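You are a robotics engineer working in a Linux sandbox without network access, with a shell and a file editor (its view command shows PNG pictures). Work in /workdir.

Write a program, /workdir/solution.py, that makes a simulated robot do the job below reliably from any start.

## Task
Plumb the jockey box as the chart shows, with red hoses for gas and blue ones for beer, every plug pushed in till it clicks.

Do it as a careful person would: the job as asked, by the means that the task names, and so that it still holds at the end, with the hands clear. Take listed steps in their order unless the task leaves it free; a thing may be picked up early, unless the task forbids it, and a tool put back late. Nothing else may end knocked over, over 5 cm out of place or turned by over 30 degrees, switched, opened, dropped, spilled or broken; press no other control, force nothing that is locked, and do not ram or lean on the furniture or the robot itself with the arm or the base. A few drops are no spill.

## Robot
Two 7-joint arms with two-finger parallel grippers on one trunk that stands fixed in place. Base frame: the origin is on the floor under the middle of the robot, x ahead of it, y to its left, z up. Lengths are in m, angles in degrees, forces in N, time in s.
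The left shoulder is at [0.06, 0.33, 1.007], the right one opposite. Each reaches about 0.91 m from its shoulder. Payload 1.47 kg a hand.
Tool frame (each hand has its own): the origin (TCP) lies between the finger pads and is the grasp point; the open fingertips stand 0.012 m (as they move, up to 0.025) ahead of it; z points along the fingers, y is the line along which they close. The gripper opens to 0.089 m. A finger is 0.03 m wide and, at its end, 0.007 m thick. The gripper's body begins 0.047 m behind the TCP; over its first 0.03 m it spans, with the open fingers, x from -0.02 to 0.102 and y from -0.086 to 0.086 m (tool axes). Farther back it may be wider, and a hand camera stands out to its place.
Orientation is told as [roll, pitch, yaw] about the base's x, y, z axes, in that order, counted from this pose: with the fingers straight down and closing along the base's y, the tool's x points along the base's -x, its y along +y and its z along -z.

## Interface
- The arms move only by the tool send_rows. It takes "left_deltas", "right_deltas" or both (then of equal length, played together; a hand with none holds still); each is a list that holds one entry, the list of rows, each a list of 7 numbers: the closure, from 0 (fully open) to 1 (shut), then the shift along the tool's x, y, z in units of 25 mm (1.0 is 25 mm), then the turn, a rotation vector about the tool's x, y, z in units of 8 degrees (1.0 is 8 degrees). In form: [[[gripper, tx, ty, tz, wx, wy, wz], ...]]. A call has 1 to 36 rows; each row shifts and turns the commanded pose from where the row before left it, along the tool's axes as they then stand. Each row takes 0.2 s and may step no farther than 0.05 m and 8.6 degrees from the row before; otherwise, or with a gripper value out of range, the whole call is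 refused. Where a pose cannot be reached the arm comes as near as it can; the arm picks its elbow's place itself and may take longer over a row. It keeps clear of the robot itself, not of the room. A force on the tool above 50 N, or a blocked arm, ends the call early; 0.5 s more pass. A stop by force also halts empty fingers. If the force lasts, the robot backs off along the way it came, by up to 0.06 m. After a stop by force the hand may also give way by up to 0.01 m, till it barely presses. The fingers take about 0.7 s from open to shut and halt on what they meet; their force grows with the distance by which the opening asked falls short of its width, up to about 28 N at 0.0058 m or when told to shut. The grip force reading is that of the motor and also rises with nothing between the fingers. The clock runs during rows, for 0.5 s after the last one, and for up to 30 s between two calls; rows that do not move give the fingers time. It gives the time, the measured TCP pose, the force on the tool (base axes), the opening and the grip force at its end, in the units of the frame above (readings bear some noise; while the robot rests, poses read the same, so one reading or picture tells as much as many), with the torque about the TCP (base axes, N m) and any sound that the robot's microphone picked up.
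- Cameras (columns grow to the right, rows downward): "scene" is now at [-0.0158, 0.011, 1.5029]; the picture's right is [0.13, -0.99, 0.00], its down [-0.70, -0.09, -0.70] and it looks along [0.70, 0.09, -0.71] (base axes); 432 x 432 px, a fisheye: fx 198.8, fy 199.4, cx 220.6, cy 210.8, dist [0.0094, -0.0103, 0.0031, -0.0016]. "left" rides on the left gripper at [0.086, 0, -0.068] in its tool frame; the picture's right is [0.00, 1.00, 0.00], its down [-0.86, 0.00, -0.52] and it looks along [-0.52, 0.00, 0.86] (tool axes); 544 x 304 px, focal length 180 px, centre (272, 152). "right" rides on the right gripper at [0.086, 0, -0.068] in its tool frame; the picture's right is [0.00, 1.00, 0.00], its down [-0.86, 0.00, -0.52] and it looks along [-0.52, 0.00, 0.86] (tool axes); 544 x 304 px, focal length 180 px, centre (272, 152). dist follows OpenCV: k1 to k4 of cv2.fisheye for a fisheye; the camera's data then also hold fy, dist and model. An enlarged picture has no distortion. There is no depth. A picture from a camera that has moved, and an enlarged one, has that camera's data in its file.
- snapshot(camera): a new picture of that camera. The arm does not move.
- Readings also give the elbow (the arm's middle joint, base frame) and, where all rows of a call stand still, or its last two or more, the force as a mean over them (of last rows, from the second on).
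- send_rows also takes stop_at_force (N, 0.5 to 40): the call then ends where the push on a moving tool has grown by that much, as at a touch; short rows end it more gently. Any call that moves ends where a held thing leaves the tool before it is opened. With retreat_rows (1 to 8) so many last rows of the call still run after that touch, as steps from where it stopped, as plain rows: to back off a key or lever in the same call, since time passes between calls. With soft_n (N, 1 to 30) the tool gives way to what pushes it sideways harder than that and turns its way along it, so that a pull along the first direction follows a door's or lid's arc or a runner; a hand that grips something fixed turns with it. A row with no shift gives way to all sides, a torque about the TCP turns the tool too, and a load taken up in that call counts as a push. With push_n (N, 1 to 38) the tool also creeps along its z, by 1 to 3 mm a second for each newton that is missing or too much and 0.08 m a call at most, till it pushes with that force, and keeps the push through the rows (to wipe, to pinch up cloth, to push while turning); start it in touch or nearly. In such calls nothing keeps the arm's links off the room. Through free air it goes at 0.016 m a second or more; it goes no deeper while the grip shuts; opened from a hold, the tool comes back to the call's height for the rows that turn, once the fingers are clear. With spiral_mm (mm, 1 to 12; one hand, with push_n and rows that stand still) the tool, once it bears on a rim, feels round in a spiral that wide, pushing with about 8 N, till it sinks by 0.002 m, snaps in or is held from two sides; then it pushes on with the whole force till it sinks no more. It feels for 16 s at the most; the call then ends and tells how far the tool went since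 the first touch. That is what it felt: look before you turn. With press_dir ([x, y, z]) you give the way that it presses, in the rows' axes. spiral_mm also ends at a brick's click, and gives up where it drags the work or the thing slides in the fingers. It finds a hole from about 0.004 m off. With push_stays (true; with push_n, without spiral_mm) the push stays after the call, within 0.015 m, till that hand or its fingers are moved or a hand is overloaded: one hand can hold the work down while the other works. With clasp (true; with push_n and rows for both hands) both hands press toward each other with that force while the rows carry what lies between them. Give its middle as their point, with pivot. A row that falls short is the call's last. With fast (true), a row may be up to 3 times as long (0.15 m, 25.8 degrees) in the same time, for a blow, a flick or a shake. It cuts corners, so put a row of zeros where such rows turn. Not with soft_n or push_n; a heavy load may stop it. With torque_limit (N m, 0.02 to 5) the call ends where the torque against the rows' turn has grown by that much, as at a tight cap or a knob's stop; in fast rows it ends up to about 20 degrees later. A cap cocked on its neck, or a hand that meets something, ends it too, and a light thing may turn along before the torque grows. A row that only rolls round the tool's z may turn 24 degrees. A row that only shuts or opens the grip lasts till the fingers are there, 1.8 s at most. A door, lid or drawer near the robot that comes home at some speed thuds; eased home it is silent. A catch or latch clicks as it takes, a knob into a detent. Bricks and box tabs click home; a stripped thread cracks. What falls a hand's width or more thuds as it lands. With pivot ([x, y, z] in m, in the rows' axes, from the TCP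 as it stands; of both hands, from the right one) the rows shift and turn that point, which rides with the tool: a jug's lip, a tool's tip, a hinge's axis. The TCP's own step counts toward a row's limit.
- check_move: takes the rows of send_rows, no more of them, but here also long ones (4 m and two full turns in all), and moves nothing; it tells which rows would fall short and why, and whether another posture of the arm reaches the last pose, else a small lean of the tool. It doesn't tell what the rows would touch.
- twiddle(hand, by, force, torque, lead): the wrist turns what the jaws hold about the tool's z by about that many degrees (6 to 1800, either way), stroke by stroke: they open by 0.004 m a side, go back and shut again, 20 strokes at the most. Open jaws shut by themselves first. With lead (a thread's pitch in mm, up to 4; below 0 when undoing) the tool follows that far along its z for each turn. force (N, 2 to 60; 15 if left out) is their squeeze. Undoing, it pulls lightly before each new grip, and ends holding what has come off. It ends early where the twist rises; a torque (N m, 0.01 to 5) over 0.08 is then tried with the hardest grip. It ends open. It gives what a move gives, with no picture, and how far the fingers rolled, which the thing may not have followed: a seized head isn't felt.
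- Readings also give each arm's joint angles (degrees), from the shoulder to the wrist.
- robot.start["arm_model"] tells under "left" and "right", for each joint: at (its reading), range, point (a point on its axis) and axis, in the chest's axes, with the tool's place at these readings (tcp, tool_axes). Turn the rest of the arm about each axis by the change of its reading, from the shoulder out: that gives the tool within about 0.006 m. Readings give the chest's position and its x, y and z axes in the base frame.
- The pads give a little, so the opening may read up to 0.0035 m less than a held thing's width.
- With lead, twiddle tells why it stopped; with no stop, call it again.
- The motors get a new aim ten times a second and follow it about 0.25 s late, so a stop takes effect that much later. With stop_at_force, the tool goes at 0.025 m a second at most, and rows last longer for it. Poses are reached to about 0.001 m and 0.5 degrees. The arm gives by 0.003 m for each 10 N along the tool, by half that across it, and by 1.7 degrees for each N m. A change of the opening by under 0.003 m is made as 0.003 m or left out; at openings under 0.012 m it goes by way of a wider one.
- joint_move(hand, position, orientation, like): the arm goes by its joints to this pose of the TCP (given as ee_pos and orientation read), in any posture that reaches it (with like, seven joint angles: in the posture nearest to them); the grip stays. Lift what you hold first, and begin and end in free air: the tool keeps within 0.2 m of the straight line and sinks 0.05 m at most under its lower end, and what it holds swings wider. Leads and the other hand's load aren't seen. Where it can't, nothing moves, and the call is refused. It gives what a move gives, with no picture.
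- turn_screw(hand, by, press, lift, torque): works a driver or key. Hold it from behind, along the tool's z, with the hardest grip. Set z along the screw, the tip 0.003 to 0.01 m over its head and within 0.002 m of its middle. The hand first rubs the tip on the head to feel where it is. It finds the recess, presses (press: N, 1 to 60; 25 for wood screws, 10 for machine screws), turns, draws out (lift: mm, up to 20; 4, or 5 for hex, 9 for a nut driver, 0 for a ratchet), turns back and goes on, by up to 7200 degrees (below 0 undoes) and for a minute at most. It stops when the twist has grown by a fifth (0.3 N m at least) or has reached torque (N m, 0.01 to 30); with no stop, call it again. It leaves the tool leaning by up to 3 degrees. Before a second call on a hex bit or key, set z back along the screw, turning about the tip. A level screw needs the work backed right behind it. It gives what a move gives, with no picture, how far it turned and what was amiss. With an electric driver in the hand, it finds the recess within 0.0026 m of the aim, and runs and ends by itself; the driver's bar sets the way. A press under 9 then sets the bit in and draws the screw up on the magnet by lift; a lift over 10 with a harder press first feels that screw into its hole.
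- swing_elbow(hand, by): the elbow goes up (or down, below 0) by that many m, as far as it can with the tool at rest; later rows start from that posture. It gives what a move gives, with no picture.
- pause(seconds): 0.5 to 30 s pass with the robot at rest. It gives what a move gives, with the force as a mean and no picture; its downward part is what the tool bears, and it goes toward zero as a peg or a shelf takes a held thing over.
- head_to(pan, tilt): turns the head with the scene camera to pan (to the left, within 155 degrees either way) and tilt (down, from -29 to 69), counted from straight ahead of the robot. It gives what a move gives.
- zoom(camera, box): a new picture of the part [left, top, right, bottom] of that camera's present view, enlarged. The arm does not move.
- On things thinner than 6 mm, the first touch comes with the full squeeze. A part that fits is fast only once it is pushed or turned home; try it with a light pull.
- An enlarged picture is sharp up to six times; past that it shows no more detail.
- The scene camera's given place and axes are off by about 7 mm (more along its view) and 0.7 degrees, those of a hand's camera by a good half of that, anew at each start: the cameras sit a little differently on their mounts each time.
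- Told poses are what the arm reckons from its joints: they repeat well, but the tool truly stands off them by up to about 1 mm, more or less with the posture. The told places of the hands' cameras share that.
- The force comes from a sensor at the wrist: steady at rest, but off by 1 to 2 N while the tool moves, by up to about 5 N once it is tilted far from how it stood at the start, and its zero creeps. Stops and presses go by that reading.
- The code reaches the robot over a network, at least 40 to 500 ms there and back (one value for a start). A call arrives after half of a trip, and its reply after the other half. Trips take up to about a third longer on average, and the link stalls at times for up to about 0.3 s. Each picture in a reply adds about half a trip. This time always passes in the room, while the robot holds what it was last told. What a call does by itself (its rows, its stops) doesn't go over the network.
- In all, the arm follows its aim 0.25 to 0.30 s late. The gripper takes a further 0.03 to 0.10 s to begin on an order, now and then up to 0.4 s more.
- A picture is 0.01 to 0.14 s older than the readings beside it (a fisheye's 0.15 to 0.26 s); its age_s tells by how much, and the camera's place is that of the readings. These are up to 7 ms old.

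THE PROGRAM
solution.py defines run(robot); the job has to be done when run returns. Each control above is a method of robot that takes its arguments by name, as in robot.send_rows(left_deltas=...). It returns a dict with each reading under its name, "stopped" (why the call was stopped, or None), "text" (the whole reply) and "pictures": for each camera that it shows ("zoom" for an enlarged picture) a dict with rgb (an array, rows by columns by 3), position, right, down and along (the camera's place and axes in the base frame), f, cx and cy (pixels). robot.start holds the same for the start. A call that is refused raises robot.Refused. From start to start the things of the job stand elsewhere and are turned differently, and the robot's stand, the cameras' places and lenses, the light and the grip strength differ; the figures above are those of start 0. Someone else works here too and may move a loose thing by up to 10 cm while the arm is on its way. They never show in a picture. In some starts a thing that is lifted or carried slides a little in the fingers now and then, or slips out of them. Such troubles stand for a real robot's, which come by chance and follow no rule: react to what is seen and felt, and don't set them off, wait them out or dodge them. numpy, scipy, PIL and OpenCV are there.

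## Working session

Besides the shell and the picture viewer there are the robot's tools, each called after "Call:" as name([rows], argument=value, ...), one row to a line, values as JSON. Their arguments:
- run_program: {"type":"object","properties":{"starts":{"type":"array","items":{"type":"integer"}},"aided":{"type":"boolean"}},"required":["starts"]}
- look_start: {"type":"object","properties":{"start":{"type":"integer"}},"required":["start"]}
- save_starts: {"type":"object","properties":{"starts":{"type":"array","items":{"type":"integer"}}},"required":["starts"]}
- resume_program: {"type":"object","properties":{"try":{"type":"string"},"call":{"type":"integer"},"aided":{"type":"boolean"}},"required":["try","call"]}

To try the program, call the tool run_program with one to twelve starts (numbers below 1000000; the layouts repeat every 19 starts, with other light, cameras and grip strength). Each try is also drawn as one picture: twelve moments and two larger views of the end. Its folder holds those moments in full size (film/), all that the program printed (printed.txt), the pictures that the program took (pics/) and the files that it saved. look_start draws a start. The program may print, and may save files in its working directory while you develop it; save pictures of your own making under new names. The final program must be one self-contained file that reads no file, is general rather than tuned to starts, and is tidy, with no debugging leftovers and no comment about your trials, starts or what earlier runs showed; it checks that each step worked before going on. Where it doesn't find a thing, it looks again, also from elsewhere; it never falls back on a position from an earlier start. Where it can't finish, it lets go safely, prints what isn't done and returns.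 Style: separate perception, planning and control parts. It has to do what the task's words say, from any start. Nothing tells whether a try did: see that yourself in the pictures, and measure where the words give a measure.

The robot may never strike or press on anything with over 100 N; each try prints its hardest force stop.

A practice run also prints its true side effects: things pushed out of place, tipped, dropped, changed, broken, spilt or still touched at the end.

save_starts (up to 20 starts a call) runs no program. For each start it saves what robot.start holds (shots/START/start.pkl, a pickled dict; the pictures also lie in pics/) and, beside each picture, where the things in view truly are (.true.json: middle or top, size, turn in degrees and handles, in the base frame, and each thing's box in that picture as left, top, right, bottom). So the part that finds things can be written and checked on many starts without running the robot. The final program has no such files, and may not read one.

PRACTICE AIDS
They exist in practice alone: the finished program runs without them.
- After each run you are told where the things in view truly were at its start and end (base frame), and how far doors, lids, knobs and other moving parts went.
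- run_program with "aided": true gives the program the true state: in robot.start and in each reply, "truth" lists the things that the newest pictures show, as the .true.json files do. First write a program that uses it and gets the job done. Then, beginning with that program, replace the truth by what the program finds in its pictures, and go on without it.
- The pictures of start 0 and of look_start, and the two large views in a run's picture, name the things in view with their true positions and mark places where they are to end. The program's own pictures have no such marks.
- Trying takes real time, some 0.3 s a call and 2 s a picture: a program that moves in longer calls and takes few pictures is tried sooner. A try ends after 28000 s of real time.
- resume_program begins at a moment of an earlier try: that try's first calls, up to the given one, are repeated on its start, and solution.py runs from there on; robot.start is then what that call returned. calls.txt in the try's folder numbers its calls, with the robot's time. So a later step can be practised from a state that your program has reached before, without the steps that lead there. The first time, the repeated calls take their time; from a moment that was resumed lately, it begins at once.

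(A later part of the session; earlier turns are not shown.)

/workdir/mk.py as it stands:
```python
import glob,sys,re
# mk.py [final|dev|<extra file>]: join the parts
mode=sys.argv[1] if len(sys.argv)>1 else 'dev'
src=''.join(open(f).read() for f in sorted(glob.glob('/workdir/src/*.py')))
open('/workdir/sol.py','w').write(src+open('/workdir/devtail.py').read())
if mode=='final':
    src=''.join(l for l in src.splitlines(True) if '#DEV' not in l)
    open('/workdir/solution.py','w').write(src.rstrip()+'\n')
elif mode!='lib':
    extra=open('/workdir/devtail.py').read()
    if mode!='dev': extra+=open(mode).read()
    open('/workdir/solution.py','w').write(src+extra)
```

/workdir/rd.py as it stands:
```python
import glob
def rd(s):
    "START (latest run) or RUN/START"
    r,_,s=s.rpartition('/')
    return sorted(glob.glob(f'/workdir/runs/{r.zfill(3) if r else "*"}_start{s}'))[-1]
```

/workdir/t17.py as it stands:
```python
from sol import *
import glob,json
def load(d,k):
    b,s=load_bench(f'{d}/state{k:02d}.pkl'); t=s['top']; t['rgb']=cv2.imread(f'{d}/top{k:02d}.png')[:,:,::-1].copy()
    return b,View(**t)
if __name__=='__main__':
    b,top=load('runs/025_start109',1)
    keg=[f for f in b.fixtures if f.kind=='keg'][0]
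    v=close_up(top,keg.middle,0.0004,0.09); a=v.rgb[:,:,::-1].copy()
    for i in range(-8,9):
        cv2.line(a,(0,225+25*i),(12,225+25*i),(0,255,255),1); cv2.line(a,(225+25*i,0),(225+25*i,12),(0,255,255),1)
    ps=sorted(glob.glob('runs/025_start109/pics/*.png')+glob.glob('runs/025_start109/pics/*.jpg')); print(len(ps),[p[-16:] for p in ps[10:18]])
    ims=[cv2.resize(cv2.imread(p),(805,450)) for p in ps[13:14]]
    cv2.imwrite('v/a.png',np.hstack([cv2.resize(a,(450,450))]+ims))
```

```bash
cd /workdir && sed -n 330,830p src/5_plans.py
```

```text
def taking_costs(lines, hand, bench):
    """How hard it is for this hand to take the plug at the start of each line, other hoses aside.

    At about BLOCKED it has to be shifted first, and at twice that it can only be drawn away by its hose.
    """
    points, yaws = plugs_on(lines)
    reach, inside = stretch(points, hand), bench.inside(points)
    poses = np.column_stack(np.broadcast_arrays(*points.T[:2], bench.table + BODY_RADIUS, yaws, -LEANS["box"][0], 0))
    return (3 * np.maximum(reach - 0.55, 0) + 3 * np.maximum(0.24 - reach, 0) + 2 * np.maximum(0.07 - inside, 0)
            + 2 * BLOCKED * (ramp(clearance(poses, bench, PLUG_OPENINGS[0]), 0.02, -0.035) + ramp(inside, 0.03, 0.0)))


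def gaps(lines, others):
    """How far, seen from above, each point of a line is from the other line."""
    first, second = (some[..., 0] + 1j * some[..., 1] for some in (lines, others))
    return np.abs(first[:, :, None] - second[:, None]).min(2)


def crowding(lines, others):
    """How much another hose, and more so its plugs, is in the way of the fingers at the start of each line."""
    room = np.minimum(gaps(lines[:, 2:6], others), gaps(lines[:, 2:6], others[:, np.r_[1:5, -5:-1]]) - 0.006).min(1)
    return 1.7 * BLOCKED * ramp(room, 0.036, 0.0)


def piles_of(crossings):
    """How often each hose lies on each other one."""
    return sum((Counter({(crossing.upper, crossing.lower): crossing.weight}) for crossing in crossings), Counter())


def burden(times):
    """The risk in raising a hose on which another lies so many times: that one may be wound up or thrown off."""
    return 3 * BLOCKED * np.minimum(times, 1) + 0.15 * times


def passes(starts, stops, line):
    """How often the straight way from each start to its stop crosses a line; a near miss counts in part."""
    ways, offsets = unit(stops - starts)[:, None], line - starts[:, None]
    along, across = np.sum(offsets * ways, -1), np.cross(ways, offsets)[..., 2]
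    ahead = np.where(along > 0, np.linalg.norm(stops - starts, axis=1)[:, None] - along, -1)
    crossed = np.sum((across[:, 1:] * across[:, :-1] < 0) & (ahead[:, 1:] > 0), axis=1)
    return np.maximum(crossed, 0.6 * ramp(np.min(np.abs(across), axis=1, where=ahead > 0.1, initial=1), 0.025, 0.008))


def peril(lines, bench):
    """How near each of these lines is to sliding over the table's edge."""
    return 4 * BLOCKED * ramp(bench.inside(lines[:, 6:-6:3]).min(1), 0.035, -0.02)


def contact(lines, hose, survey):
    """The share of each of these lines that lies on or right beside the other loose hoses."""
    others = np.vstack([NOTHING] + [other.spots for other in survey.hoses if other is not hose])
    return np.mean(cKDTree(others[:, :2]).query(lines[:, ::2, :2])[0] < 0.014, axis=1)


def highest(values):
    return functools.reduce(np.maximum, values, np.zeros((1, 1)))


def span_of(panel, bench):
    return np.linalg.norm(bench.keg_socket(panel).point - panel.point)


class Outlook:
    """How hard it will be to connect the loose hoses, in each order in which that can be done.

    A finished hose arches over the table and the hoses that are still on it. The arches that are there or come
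    next count the most, as there is time to get out from under the others.
    """
    ARCH_WEIGHTS = (1.5, 1.5, 0.7, 0.5)

    def __init__(self, survey, bench, shifted=None, lays=None):
        """With `lays`, it is for each of the ways in which the `shifted` hose may come to lie."""
        piles = lays.piles(shifted, survey) if shifted else piles_of(survey.crossings)
        self.bench, self.hoses = bench, [hose for hose in survey.hoses if not hose.anchor]
        self.panels = [socket for socket in bench.sockets if not socket.on_keg and not socket.filled]
        lines = {hose: lays.lines if hose is shifted else hose.line(hose.ends[0])[None] for hose in self.hoses}
        ends = {hose: sorted([line, line[:, ::-1]], key=lambda end: -end[:, 0, 1].mean())
                for hose, line in lines.items()}
        arches = {None: survey.strands, **{panel: expected_course(panel, bench) for panel in self.panels}}
        self.taking = {hose: sum(taking_costs(end, hand, bench) for end, hand in zip(ends[hose], HANDS))
                       for hose in self.hoses}
        self.perils = {hose: peril(line, bench) for hose, line in lines.items()}
        self.crowded, self.burdened, self.hindered = {}, {}, {}
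        for hose, other in itertools.permutations(self.hoses, 2):
            self.crowded[hose, other] = np.array([crowding(end, lines[other]) for end in ends[hose]])
            self.burdened[hose, other] = burden(piles[other, hose]) + 0.05 * piles[hose, other]
        self.buried = {hose: np.minimum(sum(piles[other, hose] for other in self.hoses), 1) for hose in self.hoses}
        for hose, (panel, strands) in itertools.product(self.hoses, arches.items()):
            depth = np.maximum(lines[hose][..., 0].mean(1) - strands[:, 0].min(initial=np.inf), 0)
            at_ends = [hindrance(*plugs_on(end), strands, bench) for end in ends[hose]]
            self.hindered[hose, panel] = np.array(at_ends + [1.2 * depth])

    def access(self, hose, later, built):
        """How hard it is to get at both plugs of a hose, with these still on the table and those connections built."""
        crowded = highest(self.crowded[hose, other] for other in later)
        arches = zip((None,) + built, self.ARCH_WEIGHTS)
        hindered = highest(weight * self.hindered[hose, arch] for arch, weight in arches)
        return self.taking[hose] * (1.5 if built else 1) + crowded.sum(0) + hindered.sum(0)

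    def difficulty(self, hose, panel, later, built):
        """Of each colour the long connection should come first, as the short one bows out over more of the table."""
        longer = any(span_of(other, self.bench) > span_of(panel, self.bench)
                     for other in self.panels if other.colour == panel.colour and other not in built)
        return (self.access(hose, later, built) * (1 + 0.5 * self.buried[hose])
                + sum(self.burdened[hose, other] for other in later)
                + 2 * BLOCKED * longer + self.perils[hose] * (1 if built else 0.5))

    def beginnings(self):
        """For each hose and socket to begin with, the cost of the easiest order."""
        costs = {}
        for hoses, panels in itertools.product(itertools.permutations(self.hoses),
                                               itertools.permutations(self.panels, len(self.hoses))):
            if hoses and all(hose.colour == panel.colour for hose, panel in zip(hoses, panels)):
                cost = sum(self.difficulty(hoses[i], panels[i], hoses[i + 1:], panels[:i]) for i in range(len(hoses)))
                costs[hoses[0], panels[0]] = np.minimum(cost, costs.get((hoses[0], panels[0]), np.inf))
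        return costs

    def cost(self):
        return np.min(list(self.beginnings().values()) or [[0.0]], axis=0)


# ---- Moving a hose to a better place -------------------------------------------------

@dataclass
class Lays:
    """Ways in which a hose may lie once one end has been laid down anew: its lines from that end, and
    the roots from which it runs straight there.

    Held low, a hose is drawn along its own course. Held `high`, it stretches out, and its other plug comes
    straight toward the hand. Either way it has to be pulled; pushed back along itself, it bulges and springs.
    """
    before: np.ndarray
    high: bool
    lines: np.ndarray
    roots: np.ndarray
    costs: np.ndarray

    @classmethod
    def of(cls, line, high, anchored, survey, bench):
        tips = np.array(list(itertools.product(np.arange(0.2, 0.72, 0.015), np.arange(-0.68, 0.69, 0.02),
                                               [bench.table + BODY_RADIUS])))
        length, travel = arc_lengths(line)[-1], np.linalg.norm(tips - line[0], axis=1)
        fixed, stretches = STUB * anchored, high or anchored
        reaches = np.minimum(0.33 + travel + stretches, length - fixed)
        roots = points_along(line, reaches)
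        spans = np.linalg.norm(tips - roots, axis=1)
        slack = (STRETCHED - fixed - 0.05 * anchored if stretches else np.linalg.norm(line[0] - roots, axis=1)) - spans
        runs = np.linspace(0, STRETCHED if stretches else length, LINE_POINTS)[:, None]
        lines = np.where((runs < spans)[..., None], tips + runs[..., None] * unit(roots - tips),
                         points_along(line, reaches + runs - spans))
        good = (travel > 0.04) & (bench.inside(tips) > 0.03) & (slack > 0 if anchored else slack < 0.03)
        belly = np.sqrt(3 / 8 * spans * np.maximum(reaches - spans - 0.006, 0))
        costs = (0.07 * travel + (5 if anchored else 1) * np.maximum(slack - 0.01, 0)
                 + 2 * BLOCKED * (not anchored) * ramp(bench.inside((tips + roots) / 2) - belly, 0.03, -0.03))
        lays = cls(line, high, lines.swapaxes(0, 1), roots, costs).only(good)
        near_part = lays.lines[:, :50:3]
        lays.costs += ramp(distance_to_fixtures(near_part, bench).min(1), 0.03, 0)
        return lays.only(cKDTree(survey.strands[:, :2]).query(near_part[..., :2])[0].min(1) > 0.02 * high - 0.001)

    @classmethod
    def lanes(cls, hose, survey, bench):
        """The straight lines across the table, in front of the finished hoses, in which both hands can lay a hose."""
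        places = np.array(list(itertools.product(np.arange(0.2, 0.64, 0.012), np.arange(-0.27, 0.28, 0.03),
                                                 [bench.table + BODY_RADIUS], np.linspace(-0.2, 0.2, 9))))
        runs = STRETCHED * np.linspace(0.5, -0.5, LINE_POINTS)[:, None]
        lines = places[:, None, :3] + runs * heading(np.pi / 2 + places[:, 3:])
        lines = lines[bench.inside(lines[:, [0, -1]]).min(1) > 0.04]
        lines = lines[np.minimum(distance_to_fixtures(lines[:, ::3], bench),
                                 cKDTree(survey.strands[:, :2]).query(lines[:, ::3, :2])[0] + 0.01).min(1) > 0.03]
        before = max((hose.line(end) for end in hose.ends), key=lambda line: line[0, 1])
        travel = np.linalg.norm(lines - before, axis=2)
        costs = 0.07 * travel.mean(1) + 0.8 * contact(lines, hose, survey)
        return cls(before, True, lines, lines[:, -1], costs).only(travel.max(1) > 0.03)

    def only(self, rows):
        return replace(self, lines=self.lines[rows], roots=self.roots[rows], costs=self.costs[rows])

    def run_to(self, points):
        """How far these points are along the hose as it lay before."""
        return arc_lengths(self.before)[cKDTree(self.before[:, :2]).query(points[..., :2])[1]]

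    def piles(self, hose, survey):
        """How often each hose will lie on each other one.

        The end comes down on top of all that it passes. If it is held low, it is free to move only as far
        as the first hose that lies on it; the crossings from there on stay till the other end is drawn out of them.
        """
        own = [crossing for crossing in survey.crossings if hose in (crossing.upper, crossing.lower)]
        piles, pivots = piles_of(crossing for crossing in survey.crossings if crossing not in own), self.roots
        if not self.high:
            pinned = min((self.run_to(crossing.point) for crossing in own if crossing.lower is hose), default=np.inf)
            free = np.minimum(self.run_to(self.roots), pinned - 0.04)
            pivots, tails = points_along(self.before, free), self.run_to(self.lines[:, -1])
            for crossing in own:
                run = self.run_to(crossing.point)
                piles[crossing.upper, crossing.lower] += crossing.weight * (free < run) * ramp(run - tails, 0.05, 0.01)
        for other in survey.hoses:
            if other is not hose:
                piles[hose, other] += passes(self.lines[:, 0], pivots, other.line(other.ends[0]))
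        return piles

    def holds(self, grasp, start, bench):
        """The poses of a hand with this grasp that lay the end down, and the effort to get there from `start`.

        The longer the end that dangles from the hand, the more room it needs from the table's edge.
        """
        plugs, yaws = plugs_on(self.lines)
        points, turns = plugs - grasp.behind * heading(yaws), wrap(yaws + grasp.flip - start[3])
        room = np.minimum(bench.inside(plugs), bench.inside(points))
        travel = np.linalg.norm((points - start[:3])[:, :2], axis=1)
        efforts = (self.costs + 0.03 * np.abs(turns) + (not self.high) * (0.02 + 0.2 * travel + grasp.behind)
                   + 2 * np.maximum(stretch(points, grasp.hand) - 0.58, 0)
                   + 8 * np.maximum(0.04 + 0.5 * grasp.behind - room, 0))
        return np.column_stack(np.broadcast_arrays(*points.T, start[3] + turns, grasp.pose[4], 0)), efforts


def swing(grasp, lift, pose, root, bench):
    """Waypoints on which a hand raises a hose, swings it about `root` into line with a pose, and draws it there."""
    def raised(like, span):
        offset = (like[:3] - root) * [1, 1, 0]
        spot = root + (min(np.linalg.norm(offset), span) - 0.07) * unit(offset)
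        return pose_at(np.r_[spot[:2], bench.table + max(SWING_HEIGHT, grasp.behind + 0.03)], like[3], pose[4])

    taut = STRETCHED - STEM_END + HOLD_DISTANCE - grasp.behind
    return [raised(lift, np.inf), raised(pose, taut), raised(pose, np.inf)]


def way_down(grasp, pose):
    """The last waypoints before a hand lays a hose down at this pose; they lay its dangling end out."""
    ahead = 0.3 * min(grasp.behind, LONG_LEAD) * heading(pose[3] + grasp.flip)
    return [moved(pose, grasp.rise * UP + ahead), moved(pose, 0.012 * UP)]


def can_lay(grasp, way, tether, strands, bench):
    return (all(can_reach(pose, grasp.hand) for pose in way) and is_slack(way, tether)
            and way_is_clear(way, bench, loaded=True, opening=grasp.opening) and keeps_off(way, strands))


def free_end_costs(lines, hose, anchor, survey, bench):
    """How hard it is to take the free plug of a hose that is plugged in at `anchor`, for each of these lines."""
    others = (crowding(lines, other.line(other.ends[0])[None]) for other in survey.hoses if other is not hose)
    return (taking_costs(lines, hands_for(anchor, bench)[1], bench)
            + highest(others)[0] + hindrance(*plugs_on(lines), survey.strands, bench))


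def ways_aside(grasp, start, anchor, survey, bench):
    """Ways to lay down a held plug whose hose has been plugged in at `anchor`, the best first."""
    lays = Lays.of(np.array([start[:3], anchor.at(STEM_END - STUB), anchor.at(STEM_END)]), False, True, survey, bench)
    poses, efforts = lays.holds(grasp, start, bench)
    costs = efforts + free_end_costs(lays.lines, survey.hose_of(grasp.plug), anchor, survey, bench)
    ways = (way_down(grasp, pose) for pose in poses[np.argsort(costs)[:200]])
    tether = anchor.at(FERRULE_END)
    return itertools.islice((way for way in ways if can_lay(grasp, [start] + way, tether, survey.strands, bench)), 10)


@dataclass
class Shift:
    """A way to lay a hose down anew with one hand: how hard the job is after it, what effort it takes, and how
    far it moves each end."""
    hose: Hose
    grasp: Grasp
    pose: np.ndarray
    root: np.ndarray
    after: float
    effort: float
    moves: dict

    def plans(self, strands, survey, bench):
        """Its plan, if the hand has room for it and keeps off these parts of the finished hoses."""
        grasp = self.grasp
        lift = lifted(grasp, grasp.rise, 0.005 + 0.1 * grasp.behind)
        way = [] if self.root is None else swing(grasp, lift, self.pose, self.root, bench)
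        way += way_down(grasp, self.pose)
        if (grasp.is_free_of(strands, bench) and has_approach(grasp, survey, bench)
                and way_is_clear([grasp.pose, lift], bench) and keeps_off([grasp.pose, lift], strands)
                and can_lay(grasp, [lift] + way, tether_of(self.hose), strands, bench)):
            yield [Errand(grasp, [lift], way)]


def upset_by(hose, survey):
    """The risk in raising this hose."""
    piles = piles_of(survey.crossings)
    return sum(burden(piles[other, hose]) for other in survey.hoses)


def drag_of(hose, survey):
    """The risk in each metre by which this hose is drawn: those on it, and more so those wound round it, come along."""
    piles = piles_of(survey.crossings)
    return sum(min(piles[other, hose], 1) * (0.3 + 0.9 * min(piles[hose, other], 1)) for other in survey.hoses)


def shifts_by(hose, end, survey, bench, hands=HANDS, least=0.0):
    """The best shifts of a hose by this end that move its other end by `least` or more."""
    grasps = plug_grasps(end, FOR_PLUG_SHIFT, survey, bench, hands) + list(hose_grasps(hose, end, survey, bench, hands))
    grasps, line = sorted(grasps, key=lambda grasp: grasp.cost)[:24], hose.line(end)
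    can_rise = not hose.anchor and cKDTree(survey.strands[:, :2]).query(line[:, :2])[0].min() > 0.02
    upset, drag = 1.3 * upset_by(hose, survey), drag_of(hose, survey)
    for high in {False, bool(can_rise)}:
        lays = Lays.of(line, high, bool(hose.anchor), survey, bench)
        lays = lays.only(np.linalg.norm(lays.lines[:, -1] - line[-1], axis=1) >= least)
        if not grasps or not len(lays.lines):
            continue
        after = (free_end_costs(lays.lines, hose, hose.anchor, survey, bench) if hose.anchor
                 else Outlook(survey, bench, hose, lays).cost())
        lays.costs += upset if high else drag * np.linalg.norm(lays.lines[:, -1] - line[-1], axis=1)
        for grasp in grasps:
            poses, efforts = lays.holds(grasp, grasp.pose, bench)
            order = np.argsort(after + efforts)
            if grasp.behind > LONG_LEAD and not high:
                order = order[(poses[order, :3] - grasp.pose[:3]) @ heading(grasp.pose[3] + grasp.flip) < 0.1]
            for i in order[[rank for rank in (0, 3, 10, 30, 80) if rank < len(order)]]:
                moves = dict(zip((end, hose.other(end)), np.linalg.norm((lays.lines[i] - line)[[0, -1], :2], axis=1)))
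                effort = 0.1 + efforts[i] + 0.4 * grasp.cost
                yield Shift(hose, grasp, poses[i], lays.roots[i] if high else None, after[i], effort, moves)


def lane_plans(hose, pairs, line, survey, bench):
    """Plans in which both hands take a hose by its plugs and lay it along this line."""
    def pose_of(grasp, height, pull):
        (point,), (yaw,) = plugs_on(line[None, ::int(SIDE[grasp.hand])])
        facing = grasp.pose[3] + wrap(yaw + grasp.flip - grasp.pose[3])
        return pose_at(point + height * UP + pull * heading(yaw), facing, grasp.pose[4])

    for grasps in pairs[:6]:
        downs = [[pose_of(grasp, 0.14, -0.008), pose_of(grasp, 0.06, -0.001), pose_of(grasp, 0.012, 0.001)]
                 for grasp in grasps]
        if all(can_lay(grasp, down, None, survey.strands, bench) for grasp, down in zip(grasps, downs)):
            for lifts in itertools.islice(lifting_ways(hose, grasps, [down[0] for down in downs], survey, bench), 1):
                yield [Errand(grasp, lift + down[1:], down[-1:]) for grasp, lift, down in zip(grasps, lifts, downs)]


# ---- A hose under a keg --------------------------------------------------------------

@dataclass
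class Tipping:
    """How a hand takes a keg by the block on its top, and the arc from upright on which it tips it back."""
    hand: str
    keg: Fixture
    approach: list
    arc: list
    back: list
    upright: np.ndarray

    @property
    def waypoints(self):
        return self.approach + self.back + self.arc[:1]


def tipping_of(keg, rim_distance, bench):
    """Tip a keg till a plug can pass under it, so far from the point of the rim that it stands on."""
    hand, lean = HANDS[int(keg.middle[1] < 0)], bench.lean_of(keg)
    hinge = np.cross(UP, keg.back)
    pivot = keg.middle + turn(lean * hinge) @ (KEG_RADIUS * keg.back - KINDS["keg"][2] * UP)
    grip = (KEG_BLOCK_OFFSET - KEG_RADIUS) * keg.back + (KINDS["keg"][2] - 0.01) * UP

    def holding(angle):
        yaw = bearing(keg.back) + SIDE[hand] * np.pi / 2
        return pose_at(pivot + turn(angle * hinge) @ grip, yaw, 0.6, SIDE[hand] * angle)

    angles = np.linspace(0, np.arcsin(min(0.026 / rim_distance, 0.35)), 8)
    over, upright = moved(holding(lean), 0.06 * UP), pivot + (keg.points - pivot) @ turn(lean * hinge)
    return Tipping(hand, keg, [aloft(over, hand, bench), over, holding(lean)], [holding(angle) for angle in angles],
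                   [holding(angle) for angle in angles if angle > lean], upright)


def keg_on(hose, bench):
    """The keg that stands on a hose, pinches it with its rim or hides one of its plugs, if any."""
    unclear = [hose.path_from(end)[0] for end in hose.free_ends if end is None or end.score < 0.85]
    suspects = ((hose.path, 0.003 + 0.002 * min(bench.snags, 2)), (unclear, 0.025))
    return next((keg for keg in bench.kegs for points, room in suspects
                 if any(np.linalg.norm((point - keg.middle)[:2]) < KEG_RADIUS + room for point in points)), None)


def unpinning_plans(hose, keg, survey, bench):
    """Plans in which one hand tips a keg and the other draws the hose out from under it."""
    stuck = min(hose.ends, key=lambda end: np.linalg.norm(hose.path_from(end)[0] - keg.middle))
    line = hose.line(stuck)
    away = np.linalg.norm((line - keg.middle)[:, :2], axis=1)
    tipping = tipping_of(keg, KEG_RADIUS + (keg.middle - line[away.argmin()]) @ keg.back, bench)
    covered = arc_lengths(line)[away < max(KEG_RADIUS, away.min()) + 0.02][-1]
    shifts = shifts_by(hose, hose.other(stuck), survey, bench, set(HANDS) - {tipping.hand}, covered)
    for shift in sorted(shifts, key=lambda shift: shift.after + shift.effort):
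        yield from ([replace(errand, tipping=tipping)] for errand, in shift.plans(survey.strands, survey, bench))


# ---- What to do next -----------------------------------------------------------------

def hanging_ends(hose, bench):
    """The ends of a hose that stick out over the table's edge."""
    return [end for end in hose.free_ends if bench.inside(hose.line(end)[2:8]).min() < 0]


def safe_shifts(hose, survey, bench):
    """The shifts of a hose; one that hangs over the table's edge is taken by that end or else drawn away from there."""
    hanging = hanging_ends(hose, bench)
    for end in hose.free_ends:
        far_tip = hose.line(end)[-1]
        for shift in shifts_by(hose, end, survey, bench):
            if end in hanging or not hanging:
                yield shift
            elif bench.inside(far_tip + shift.pose[:3] - shift.grasp.pose[:3]) > bench.inside(far_tip) + 0.06:
                yield replace(shift, effort=shift.effort + 2)


def shifting_options(hose, now, survey, bench):
    """Costs, hands and plans of the shifts that make the job easier than it is `now`, or at least move a plug
    that cannot be taken.

    The gain is doubtful where the hose drags others along or is held far from its plug.
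    """
    stuck = [end for end in hose.free_ends if not free_grasps(end, FOR_SOCKET["box"], survey, bench)]
    doubt = 0.1 + 0.2 * ramp(contact(hose.line(hose.ends[0])[None], hose, survey)[0], 0, 0.3)
    for shift in safe_shifts(hose, survey, bench):
        gain = now - shift.after
        if gain > 0.06 or any(shift.moves[end] > 0.06 for end in stuck or hose.free_ends):
            surcharge = gain * (doubt + shift.grasp.behind) if gain > 0.06 else 0.5 if stuck else 1.2
            cost = shift.after + shift.effort + surcharge
            yield cost, shift.grasp.hand, shift.plans(survey.strands, survey, bench)
            if shift.root is None and len(survey.strands):
                yield cost + 0.25, shift.grasp.hand, shift.plans(low_ones(survey.strands, bench), survey, bench)


def lane_options(hose, now, survey, bench):
    """The same for both hands, which lay the whole hose just where they mean to."""
    pairs = grasp_pairs(hose, HANDS, [FOR_PLUG_SHIFT] * 2, survey, bench)
    lays = pairs and Lays.lanes(hose, survey, bench)
    if lays and len(lays.lines):
        after = Outlook(survey, bench, hose, lays).cost()
        costs = after + lays.costs + 0.12 + 1.3 * upset_by(hose, survey) + 0.2 * sum(grasp.cost for grasp in pairs[0])
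        for i in np.argsort(costs)[:200:5]:
            if after[i] < now - 0.06:
                yield costs[i], "both", lane_plans(hose, pairs, lays.lines[i], survey, bench)


def best_first(options):
    return (plan for _, some in sorted(options, key=lambda option: option[0]) for plan in itertools.islice(some, 10))


class Planner:
    """Offers plans, and grows wary of shifting hoses about in ways that have not made the job easier."""

    def __init__(self, bench):
        self.bench, self.done, self.easiest, self.flops = bench, 0, np.inf, []

    def take_stock(self, survey, last_plan):
        done, cost = sum(socket.filled for socket in self.bench.sockets), Outlook(survey, self.bench).cost()[0]
        if done > self.done:
            self.done, self.easiest, self.flops = done, np.inf, []
        if last_plan and cost > self.easiest - 0.06:
            self.flops.append((last_plan[0].grasp.colour, "both" if len(last_plan) > 1 else last_plan[0].grasp.hand))
        self.easiest = min(self.easiest, cost)

    def warily(self, hose, options):
        return [(cost + 0.12 * len(self.flops) + 0.12 * self.flops.count((hose.colour, hand)), plans)
                for cost, hand, plans in options]

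    def urgent_plans(self, survey):
        """The plans for a hose that hangs over the table's edge, is plugged in at one end only or lies under a keg."""
        bench = self.bench
        for hose in survey.hoses:
            if hanging_ends(hose, bench) and not hose.anchor and not keg_on(hose, bench):
                options = shifting_options(hose, Outlook(survey, bench).cost()[0], survey, bench)
                yield from itertools.islice(best_first(self.warily(hose, options)), 20)
        for hose in survey.hoses:
            if hose.anchor:
                end = hose.other(hose.anchor)
                yield from one_handed_plans(hose, end, bench.keg_socket(hose.anchor), survey, bench)
                now = free_end_costs(hose.line(end)[None], hose, hose.anchor, survey, bench)[0]
                options = shifting_options(hose, now, survey, bench)
                yield from itertools.islice(best_first(self.warily(hose, options)), 20)
            elif keg_on(hose, bench):
                yield from itertools.islice(unpinning_plans(hose, keg_on(hose, bench), survey, bench), 20)

    def usual_plans(self, survey, free):
        """The plans for these hoses, those first that leave the easiest job.

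        A hose for which a plan exists is easier to get at than it looks.
        """
        bench, outlook, options = self.bench, Outlook(survey, self.bench), []
        for (hose, panel), (cost,) in outlook.beginnings().items():
            if hose in free:
                cost += 0.7 * upset_by(hose, survey) - 0.5 * outlook.access(hose, set(outlook.hoses) - {hose}, ())[0]
                options += [(cost, two_handed_plans(hose, panel, survey, bench)),
                            (cost + 0.2, relay_plans(hose, panel, survey, bench))]
                options += [(cost + 4, one_handed_plans(hose, end, panel, survey, bench)) for end in hose.ends]
        for hose, kind in itertools.product(free, (lane_options, shifting_options)):
            options += self.warily(hose, kind(hose, outlook.cost()[0], survey, bench))
        return itertools.islice(best_first(options), 100)

    def plans(self, survey, last_plan=None):
        """Every plan worth trying, the best first; the last ones may push a finished hose aside or tug at a keg."""
        self.take_stock(survey, last_plan)
        note("   stock", round(Outlook(survey, self.bench).cost()[0], 2), round(self.easiest, 2), len(self.flops))  #DEV
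        loose = [hose for hose in survey.hoses if not hose.anchor]
        for seen in [survey] + [replace(survey, strands=NOTHING)] * bool(len(survey.strands)):
            yield from self.urgent_plans(seen)
            yield from self.usual_plans(seen, [hose for hose in loose if not keg_on(hose, self.bench)])
        yield from self.usual_plans(survey, [hose for hose in loose if keg_on(hose, self.bench)])
```

```bash
cd /workdir && cat src/6_control.py; cat t43.py; cat t32.py; cat sm.py
```

```text
# ======================================================================================
# Control
# ======================================================================================

FULL_OPENING = 0.0888
PARK_POSTURE = (40, -65, -30, 130, -30, 110, -115)
CAMERA_PLACE = np.array([0.086, 0.0, -0.068])
CAMERA_AXES = np.array([[0.0, 1.0, 0.0], [-0.855, 0.0, -0.519], [-0.519, 0.0, 0.855]]).T


class Link:
    """Gives the robot its orders and keeps the newest readings."""

    def __init__(self, robot):
        self.robot, self.reply, self.clicks = robot, robot.start, 0

    def order(self, control, **arguments):
        try:
            self.reply = getattr(self.robot, control)(**arguments)
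        except self.robot.Refused as refusal:
            raise Trouble(f"the robot refused a move ({refusal})")
        self.clicks += "snap" in self.reply["text"] or "click" in self.reply["text"]

    @property
    def stopped(self):
        return self.reply["stopped"]

    @property
    def touched(self):
        """Whether the last move was ended by a force."""
        return "force" in (self.stopped or "")


class Hand:
    """One arm with its gripper and its camera."""

    def __init__(self, link, name):
        self.link, self.robot, self.name = link, link.robot, name
        self.pose, self.closure = park_pose(name), 0.0
        self.mount = np.zeros(6)

    def read(self, what):
        return np.array(self.link.reply[f"{self.name}_{what}"], float)

    @property
    def tool(self):
        turned = Rotation.from_euler("xyz", self.read("orientation"), degrees=True).as_matrix()
        return self.read("ee_pos"), turned @ FINGERS_DOWN

    @property
    def point(self):
        """The measured place of the point between the fingertips."""
        tcp, axes = self.tool
        return tcp + axes @ HOLD_POINT

    @property
    def force(self):
        return self.read("ft_force")

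    @property
    def load(self):
        return np.array([self.force, self.read("torque")])

    @property
    def holds_plug(self):
        return 0.0135 < self.read("width") < 0.0195

    @property
    def holds_hose(self):
        return 0.002 < self.read("width") < 0.0105

    @property
    def here(self):
        """The measured pose; `pose` is the one last asked for."""
        pitch, roll, yaw = Rotation.from_matrix(self.tool[1] @ FINGERS_DOWN).as_euler("yxz")
        return pose_at(self.point, self.pose[3] + wrap(yaw - self.pose[3]), pitch, roll)

    @property
    def is_parked(self):
        return np.linalg.norm(self.point - park_pose(self.name)[:3]) < 0.02

    def rows(self, poses):
        (tcp, axes), rows = self.tool, []
        for next_tcp, next_axes in zip(*tool_of(poses)):
            shift, twist = (next_tcp - tcp) @ axes / 0.025, np.degrees(rotvec_of(axes.T @ next_axes)) / 8
            rows.append([self.closure, *shift.tolist(), *twist.tolist()])
            tcp, axes = next_tcp, next_axes
        return rows

    def send(self, rows, **options):
        send_together([self], [rows], **options)

    def reaches(self, waypoints):
        """Whether the arm could pass through these poses from where it is."""
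        poses = through(self.pose, waypoints, step=0.3, twist=0.6)
        try:
            answer = self.robot.check_move(**{f"{self.name}_deltas": [self.rows(poses)]})
        except self.robot.Refused as refusal:
            note("   refused", refusal)  #DEV
            return False
        if "every row is in reach" not in answer["text"]: note("   check", len(poses), answer["text"][:300])  #DEV
        return "every row is in reach" in answer["text"]

    def first_in_reach(self, ways):
        return next((way for way in ways if self.reaches(way)), None)

    def distances(self, poses):
        """How far the hand is from each of these poses, turns counted in."""
        (tcp, axes), (tcps, all_axes) = self.tool, tool_of(poses)
        return np.linalg.norm(tcps - tcp, axis=1) + 0.1 * np.linalg.norm(all_axes - axes, axis=(1, 2))

    def move(self, *waypoints, **options):
        return move_together([self], [waypoints], **options)

    def nudge(self, shift, twist=np.zeros(3)):
        """Shift and turn the hand's aim a little, whatever it presses on."""
        axes = self.tool[1]
        self.send([[self.closure, *(shift @ axes / 0.025).tolist(), *(np.degrees(twist @ axes) / 8).tolist()]])

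    def go(self, *waypoints, **options):
        if not self.move(*waypoints, **options):
            raise Trouble(f"the {self.name} hand was stopped on its way")

    def jaws(self, opening):
        self.closure = float(np.clip(1 - opening / FULL_OPENING, 0, 1))
        self.send([[self.closure] + [0.0] * 6])

    def settle_in_park(self):
        """Go by the joints to the waiting posture."""
        self.pose = park_pose(self.name)
        tcp, axes = tool_of(self.pose)
        angles = Rotation.from_matrix(axes @ FINGERS_DOWN).as_euler("xyz", degrees=True)
        self.link.order("joint_move", hand=self.name, position=tcp.tolist(), orientation=angles.tolist(),
                        like=list(PARK_POSTURE))

    def raw_view(self, points=None, margin=0.03):
        """A picture from the hand's camera, enlarged round these points if any are given."""
        if points is None:
            return View.of(self.robot.snapshot(camera=self.name)["pictures"][self.name])
        tcp, axes = self.tool
        camera = View(None, tcp + axes @ CAMERA_PLACE, axes @ CAMERA_AXES, 180.0, np.array([272.0, 152.0]))
        pixels = camera.project(points)
        spare = margin * camera.f / np.linalg.norm(np.mean(points, 0) - camera.position)
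        half = np.clip(np.max((np.ptp(pixels, axis=0) / 2 + spare) / camera.centre), 1 / 6, 1) * camera.centre
        middle = np.clip((pixels.min(0) + pixels.max(0)) / 2, half, 2 * camera.centre - half)
        box = np.round(np.r_[middle - half, middle + half]).astype(int).tolist()
        return View.of(self.robot.zoom(camera=self.name, box=box)["pictures"]["zoom"])

    def view(self, points=None, margin=0.03):
        return self.raw_view(points, margin).corrected(self.mount)


def send_together(hands, rows, **options):
    hands[0].link.order("send_rows", **{f"{hand.name}_deltas": [some] for hand, some in zip(hands, rows)}, **options)
    for hand in hands: trace(hand, options)  #DEV


def move_together(hands, ways, step=0.035, **options):
    """Take the hands through their waypoints in step; True if nothing stopped them on the way."""
    poses = through(np.array([hand.here for hand in hands]), np.swapaxes(ways, 0, 1), step=step)
    for first in range(0, len(poses), 36):
        parts = np.swapaxes(poses[first:first + 36], 0, 1)
        send_together(hands, [hand.rows(part) for hand, part in zip(hands, parts)], **options)
        away = np.max([hand.distances(part) for hand, part in zip(hands, parts)], axis=0)
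        arrived = away[-1] < 0.02 and not hands[0].link.stopped
        for hand, part in zip(hands, parts):
            hand.pose = part[-1 if arrived else away.argmin()]
        if not arrived:
            return False
    return True


class Head:
    """The scene camera, which looks the table over in enlarged tiles."""
    TILES = [(x, y) for y in (-0.31, 0.13) for x in (-0.88, -0.44, 0, 0.44, 0.88)]
    ANGLES = [(0, 57), (10, 53), (-10, 53), (0, 62)]

    def __init__(self, robot):
        self.robot, self.lens = robot, robot.start["pictures"]["scene"]
        self.mount, self.angles = np.zeros(6), itertools.cycle(self.ANGLES)

    def take_next_angle(self):
        pan, tilt = next(self.angles)
        self.robot.head_to(pan=pan, tilt=tilt)
        self.robot.pause(seconds=0.5)

    def pixel(self, x, y):
        """Where the fisheye shows the direction (x, y, 1) of the camera's frame."""
        lens, slope = self.lens, np.hypot(x, y) + 1e-9
        angle = np.arctan(slope)
        angle *= 1 + sum(k * angle ** (2 * i + 2) for i, k in enumerate(lens["dist"]))
        return lens["cx"] + lens["f"] * angle * x / slope, lens["cy"] + lens["fy"] * angle * y / slope

    def tile(self, x, y, half=0.23):
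        box = [self.pixel(x - half, y)[0], self.pixel(x, y - half)[1],
               self.pixel(x + half, y)[0], self.pixel(x, y + half)[1]]
        return View.of(self.robot.zoom(camera="scene", box=[round(edge) for edge in box])["pictures"]["zoom"])

    def raw_views(self):
        return [self.tile(x, y) for x, y in self.TILES]

    def views(self):
        return [view.corrected(self.mount) for view in self.raw_views()]
from t17 import *
for d in ('041_start267','041_start272','041_start278','040_start261'):
    b,top=load('runs/'+d,1); sv=survey_table(top,b)
    for h in sv.hoses:
        keg=keg_on(h,b)
        if not keg: continue
        hand=HANDS[int(keg.middle[1]<0)]; lean=b.lean_of(keg); hinge=np.cross(UP,keg.back)
        pivot=keg.middle+turn(lean*hinge)@(KEG_RADIUS*keg.back-0.166*UP); c=pivot-KEG_RADIUS*keg.back
        stuck=min(h.ends,key=lambda e:np.linalg.norm(h.path_from(e)[0]-keg.middle)); line=h.line(stuck)
        print(d,hand,'lean',np.degrees(lean).round(1),'centre',c.round(3),'back',np.degrees(bearing(keg.back)).round(1))
        loc=np.column_stack([(line-c)@keg.back,(line-c)@hinge]); print((loc[[0,3,6,9,12,15,18,21,24,27,30,40,50,75]]*1000).round().astype(int).tolist())
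        grip=(KEG_BLOCK_OFFSET-KEG_RADIUS)*keg.back+0.156*UP
        for ang in (15,20):
            a=np.radians(ang)
            print('  ',ang,[(p,round(extension(pose_at(pivot+turn(a*hinge)@grip,bearing(keg.back)+SIDE[hand]*np.pi/2,p,SIDE[hand]*a),hand),3)) for p in (-0.6,-0.3,0,0.3,0.6,0.9,1.2,1.4)])
from t17 import *
import sys,time
for a in sys.argv[1:]:
    d,k=a.split(':'); d=sorted(glob.glob(f'runs/*_start{d}'))[-1] if '_' not in d else 'runs/'+d
    b,top=load(d,int(k)); sv=survey_table(top,b)
    O=Outlook(sv,b); B=O.beginnings()
    print('==',a,[(h.colour[0],[None if e is None else 'S' if isinstance(e,Socket) else np.round(e.face[:2],2).tolist() for e in h.ends],sum(c.lower is h for c in sv.crossings),sum(c.upper is h for c in sv.crossings)) for h in sv.hoses])
    for h in O.hoses: print('  take',O.taking[h].round(2),'hind',O.hindered[h,None].ravel().round(2))
    for (h,p),c in sorted(B.items(),key=lambda x:x[1][0]):
        P=next(two_handed_plans(h,p,sv,b),None)
        print('  ',O.hoses.index(h),p,c.round(2),P and (plan_text(P),[round(e.grasp.cost,2) for e in P]))
    t=time.time()
    for P in itertools.islice(Planner(b).plans(sv),3): print('   >',plan_text(P))
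from rd import rd
import sys,re,glob
# short summary of logs
for d in sys.argv[1:]:
    d=rd(d)
    print('==',d[-12:],end=''); out=''
    for l in open(d+'/log.txt'):
        l=l.rstrip()
        if l.startswith('SURVEY'):
            m=re.match(r'SURVEY (\d+) call (\d*) (\{.*?\})',l); c=list(eval(m[3].replace('inf','999')).values())
            out+=f'\n S{m[1]}@{m[2]}'+(f' c{c[0]:.0f},{c[1]:.0f}' if any(0<x<25 for x in c) else '')+(' NONE' if 'none' in l else '')
        elif l.startswith('PLAN'): out+=' '+l[5:].replace('0.','.').replace(' o32','').replace('@-0','').replace(' -> ','>')
        elif l.startswith('   mouth'): out+=' m'+l.split()[-1] if not 3<float(l.split()[-1])<8 else ''
        elif l.startswith('   pressed'):
            t=l.split(); out+=' P'+t[1]+('+' if t[2]=='True' else '-'+t[3])
        elif l.startswith('   ring'):
            t=l.split('plug')[1]; v=[float(x) for x in re.findall(r'-?\d+\.?\d*',t)]
            if float(l.split()[1])<0.6: out+=' r'+l.split()[1]
            if v[0]<0.24 or max(map(abs,v[1:4]))>3 or abs(v[4])>6: out+=' h'+re.sub(r'\s+',' ',t).strip()
        elif l.startswith('   check'): out+='x'
        elif l.startswith('   scene'): last=l.split()[0][5:]; out+=f' s{last}' if out.rstrip()[-1:]=='!' else ''
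        elif not l.startswith(('   ','table','{')): out+=' !'+l.replace('TROUBLE ','').replace('the ','')[:60]+'!'
    print(out)
```

```bash
cd /workdir && python mk.py lib && python t43.py; python sm.py 278 | head -20; ls runs/041_start278 | head -50; grep -n "KEG_\|def extension" -A0 src/*.py | head -30
```

```text
041_start267 left lean 1.9 centre [0.554 0.424 0.741] back 5.5
[[-2, 184], [-8, 155], [-15, 125], [-26, 98], [-40, 71], [-51, 43], [-61, 15], [-71, -14], [-80, -42], [-91, -70], [-93, -100], [-119, -196], [-148, -291], [-216, -530]]
   15 [(-0.6, 0.561), (-0.3, 0.57), (0, 0.577), (0.3, 0.582), (0.6, 0.585), (0.9, 0.586), (1.2, 0.583), (1.4, 0.58)]
   20 [(-0.6, 0.594), (-0.3, 0.606), (0, 0.614), (0.3, 0.618), (0.6, 0.618), (0.9, 0.613), (1.2, 0.604), (1.4, 0.596)]
041_start272 right lean 1.1 centre [ 0.662 -0.324  0.74 ] back -0.1
[[-80, -195], [-79, -165], [-79, -135], [-80, -104], [-81, -74], [-78, -44], [-76, -14], [-71, 15], [-74, 45], [-77, 75], [-85, 104], [-101, 203], [-113, 301], [-106, 550]]
   15 [(-0.6, 0.668), (-0.3, 0.672), (0, 0.672), (0.3, 0.67), (0.6, 0.665), (0.9, 0.658), (1.2, 0.65), (1.4, 0.644)]
   20 [(-0.6, 0.702), (-0.3, 0.708), (0, 0.71), (0.3, 0.707), (0.6, 0.699), (0.9, 0.687), (1.2, 0.672), (1.4, 0.662)]
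041_start278 left lean 1.8 centre [0.656 0.38  0.74 ] back 4.4
[[17, 175], [9, 146], [1, 117], [-13, 91], [-27, 64], [-37, 36], [-48, 8], [-58, -20], [-66, -49], [-68, -79], [-62, -108], [-50, -206], [-45, -304], [-115, -543]]
   15 [(-0.6, 0.662), (-0.3, 0.666), (0, 0.668), (0.3, 0.667), (0.6, 0.663), (0.9, 0.658), (1.2, 0.65), (1.4, 0.644)]
   20 [(-0.6, 0.695), (-0.3, 0.703), (0, 0.706), (0.3, 0.704), (0.6, 0.697), (0.9, 0.686), (1.2, 0.672), (1.4, 0.662)]
040_start261 right lean 3.0 centre [ 0.575 -0.263  0.741] back -1.8
[[-4, -211], [-6, -181], [-8, -151], [-10, -121], [-14, -92], [-16, -62], [-18, -32], [-19, -2], [-21, 28], [-22, 58], [-32, 86], [-62, 180], [-85, 276], [-102, 523]]
   15 [(-0.6, 0.609), (-0.3, 0.602), (0, 0.591), (0.3, 0.579), (0.6, 0.565), (0.9, 0.552), (1.2, 0.54), (1.4, 0.533)]
   20 [(-0.6, 0.641), (-0.3, 0.637), (0, 0.629), (0.3, 0.615), (0.6, 0.599), (0.9, 0.581), (1.2, 0.562), (1.4, 0.551)]
== 041_start278
 S1@67 R r(.59,-.14,-97,r17 TIP HI) o27>(.48,-.53,-100) !right hand was stopped on its way! s03
 S2@121 NONExxxxxxxxxxxxxxxxxxxx L b(.50,.44,91)>(.48,.28,90) & R b(.50,-.23,-91)>(.48,-.40,-90)
 S3@218 NONExxxxxxxxxxxxxxxxxxxx L b(.43,.38,96)>(.44,.45,88)
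 S4@291 NONExxxxxxxxxxxxxxxxxxxx R b(.47,-.40,-90)>box-stout & L b(.47,.27,94)>keg-stout@120 P5+ m-0.5 m-0.4 m-4.3 m-4.9 m-3.7 m-1.1 P10+
 S5@431 NONExxxxxxxxxxxxxxxxxxxx R r(.46,-.32,-83)>(.44,-.39,-87)
 S6@505 NONExxxxxxxxxxxxxxxxxxxx L b(.44,.44,89)>(.42,.34,96) & R b(.39,-.23,-91)>(.49,-.34,-84)
 S7@600 NONExxxxxxxxxxxxxxxxxxxx L r(.38,.28,100)>reg-cider & R r(.44,-.39,-88)>keg-cider@-120 P5+ P6+
 S8@715 NONExxxxxxxxxxxxxxxxxxxx L b(.42,.33,100)>(.42,.22,90) & R b(.48,-.34,-85)>(.42,-.46,-90)
 S9@810 NONExxxxxxxxxxxxxxxxxxxx R b(.41,-.46,-90 HI)>(.41,-.53,-90)
 S10@883 NONExxxxxxxxxxxxxxxxxxxx L b(.42,.15,93)>box-cider & R b(.41,-.53,-91)>keg-cider@-120 P5+ P6+
 S11@998 NONExxxxxxxxxxxxxxxxxxxx R r(.52,-.25,-277,r-9 flip) o27>(.40,-.53,-284) !right hand was stopped on its way! s29
 S12@1075 NONExxxxxxxxxxxxxxxxxxxx R r hose.06(.53,-.19,-99) o26>(.43,-.47,-103) !right hand was stopped on its way! s31 !HOOKED [ 3.2 -0.5 -4.1]! s32 !HOOKED [ 2.7 -1.1 -4.2]! s33 !HOOKED [ 2.7 -0.4 -3.9]! s34 !HOOKED [ 1.4 -0.4 -3.9]! s35
 S13@1165 !NOPLAN!
 S14@1177 NONExxxxxxxxxxxxxxxxxxxx R r hose.06(.54,-.19,-102) o26>(.43,-.47,-102) !right hand was stopped on its way! s37
 S15@1252 !NOPLAN!
 S16@1264 NONExxxxxxxxxxxxxxxxxxxx R r hose.06(.54,-.20,-104) o26>(.43,-.47,-102) !right hand was stopped on its way! s39 !HOOKED [ 2.  -0.6 -3.7]! s40 !HOOKED [ 1.8 -1.1 -4.4]! s41 !HOOKED [ 1.4 -0.7 -4.6]! s42 !HOOKED [ 0.8 -0.6 -4.4]! s43 !HOOKED [ 0.9 -0.3 -4.6]! s44
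 S17@1357 NONExxxxxxxxxxxxxxxxxxxx L b hose.34(.35,-.22,231) o26>(.53,-.01,91)
 S18@1430 NONExxxxxxxxxxxxxxxxxxxxxxxxxxxxxxxxxxxxxxxx R r(.53,-.26,-107,r9) o27>(.41,-.23,-114)
 S19@1543 NONExxxxxxxxxxxxxxxxxxxxxxxxxxxxxxxxxxxxxxxx L r hose.31(.57,.11,87) o26>(.54,.12,94) !hose could not be lifted! s49
calls.txt
film
film.png
held01.pkl
held02.pkl
held03.pkl
held04.pkl
held05.pkl
held06.pkl
held07.pkl
held08.pkl
held09.pkl
log.txt
pics
printed.txt
scene01.jpg
scene02.jpg
scene03.jpg
scene04.jpg
scene05.jpg
scene06.jpg
scene07.jpg
scene08.jpg
scene09.jpg
scene10.jpg
scene11.jpg
scene12.jpg
scene13.jpg
scene14.jpg
scene15.jpg
scene16.jpg
scene17.jpg
scene18.jpg
scene19.jpg
scene20.jpg
scene21.jpg
scene22.jpg
scene23.jpg
scene24.jpg
scene25.jpg
scene26.jpg
scene27.jpg
scene28.jpg
scene29.jpg
scene30.jpg
scene31.jpg
scene32.jpg
scene33.jpg
scene34.jpg
scene35.jpg
src/0_head.py:43:KEG_RADIUS = 0.073
--
src/0_head.py:45:KEG_BLOCK_DEPTH, KEG_BLOCK_OFFSET = 0.057, 0.0065
--
src/1_perception.py:278:    points = [keg.middle + KEG_RADIUS * heading(facing + angle) - depth * UP
--
src/2_hoses.py:326:    hidden = blank_out(top, keg_axes, KEG_RADIUS)
--
src/3_bench.py:26:        return max(keg.middle[2] - self.table - KINDS["keg"][2], 0) / KEG_RADIUS
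--
src/4_model.py:71:def extension(pose, hand):
--
src/4_model.py:137:            distances += [outside(away - KEG_RADIUS, height - 0.115), outside(away - 0.06, offset[..., 2])]
--
src/5_plans.py:683:    pivot = keg.middle + turn(lean * hinge) @ (KEG_RADIUS * keg.back - KINDS["keg"][2] * UP)
src/5_plans.py:684:    grip = (KEG_BLOCK_OFFSET - KEG_RADIUS) * keg.back + (KINDS["keg"][2] - 0.01) * UP
--
src/5_plans.py:701:                 if any(np.linalg.norm((point - keg.middle)[:2]) < KEG_RADIUS + room for point in points)), None)
--
src/5_plans.py:709:    tipping = tipping_of(keg, KEG_RADIUS + (keg.middle - line[away.argmin()]) @ keg.back, bench)
src/5_plans.py:710:    covered = arc_lengths(line)[away < max(KEG_RADIUS, away.min()) + 0.02][-1]
--
src/7_job.py:330:            if abs(hand.read("width") - KEG_BLOCK_DEPTH) > 0.006:
```

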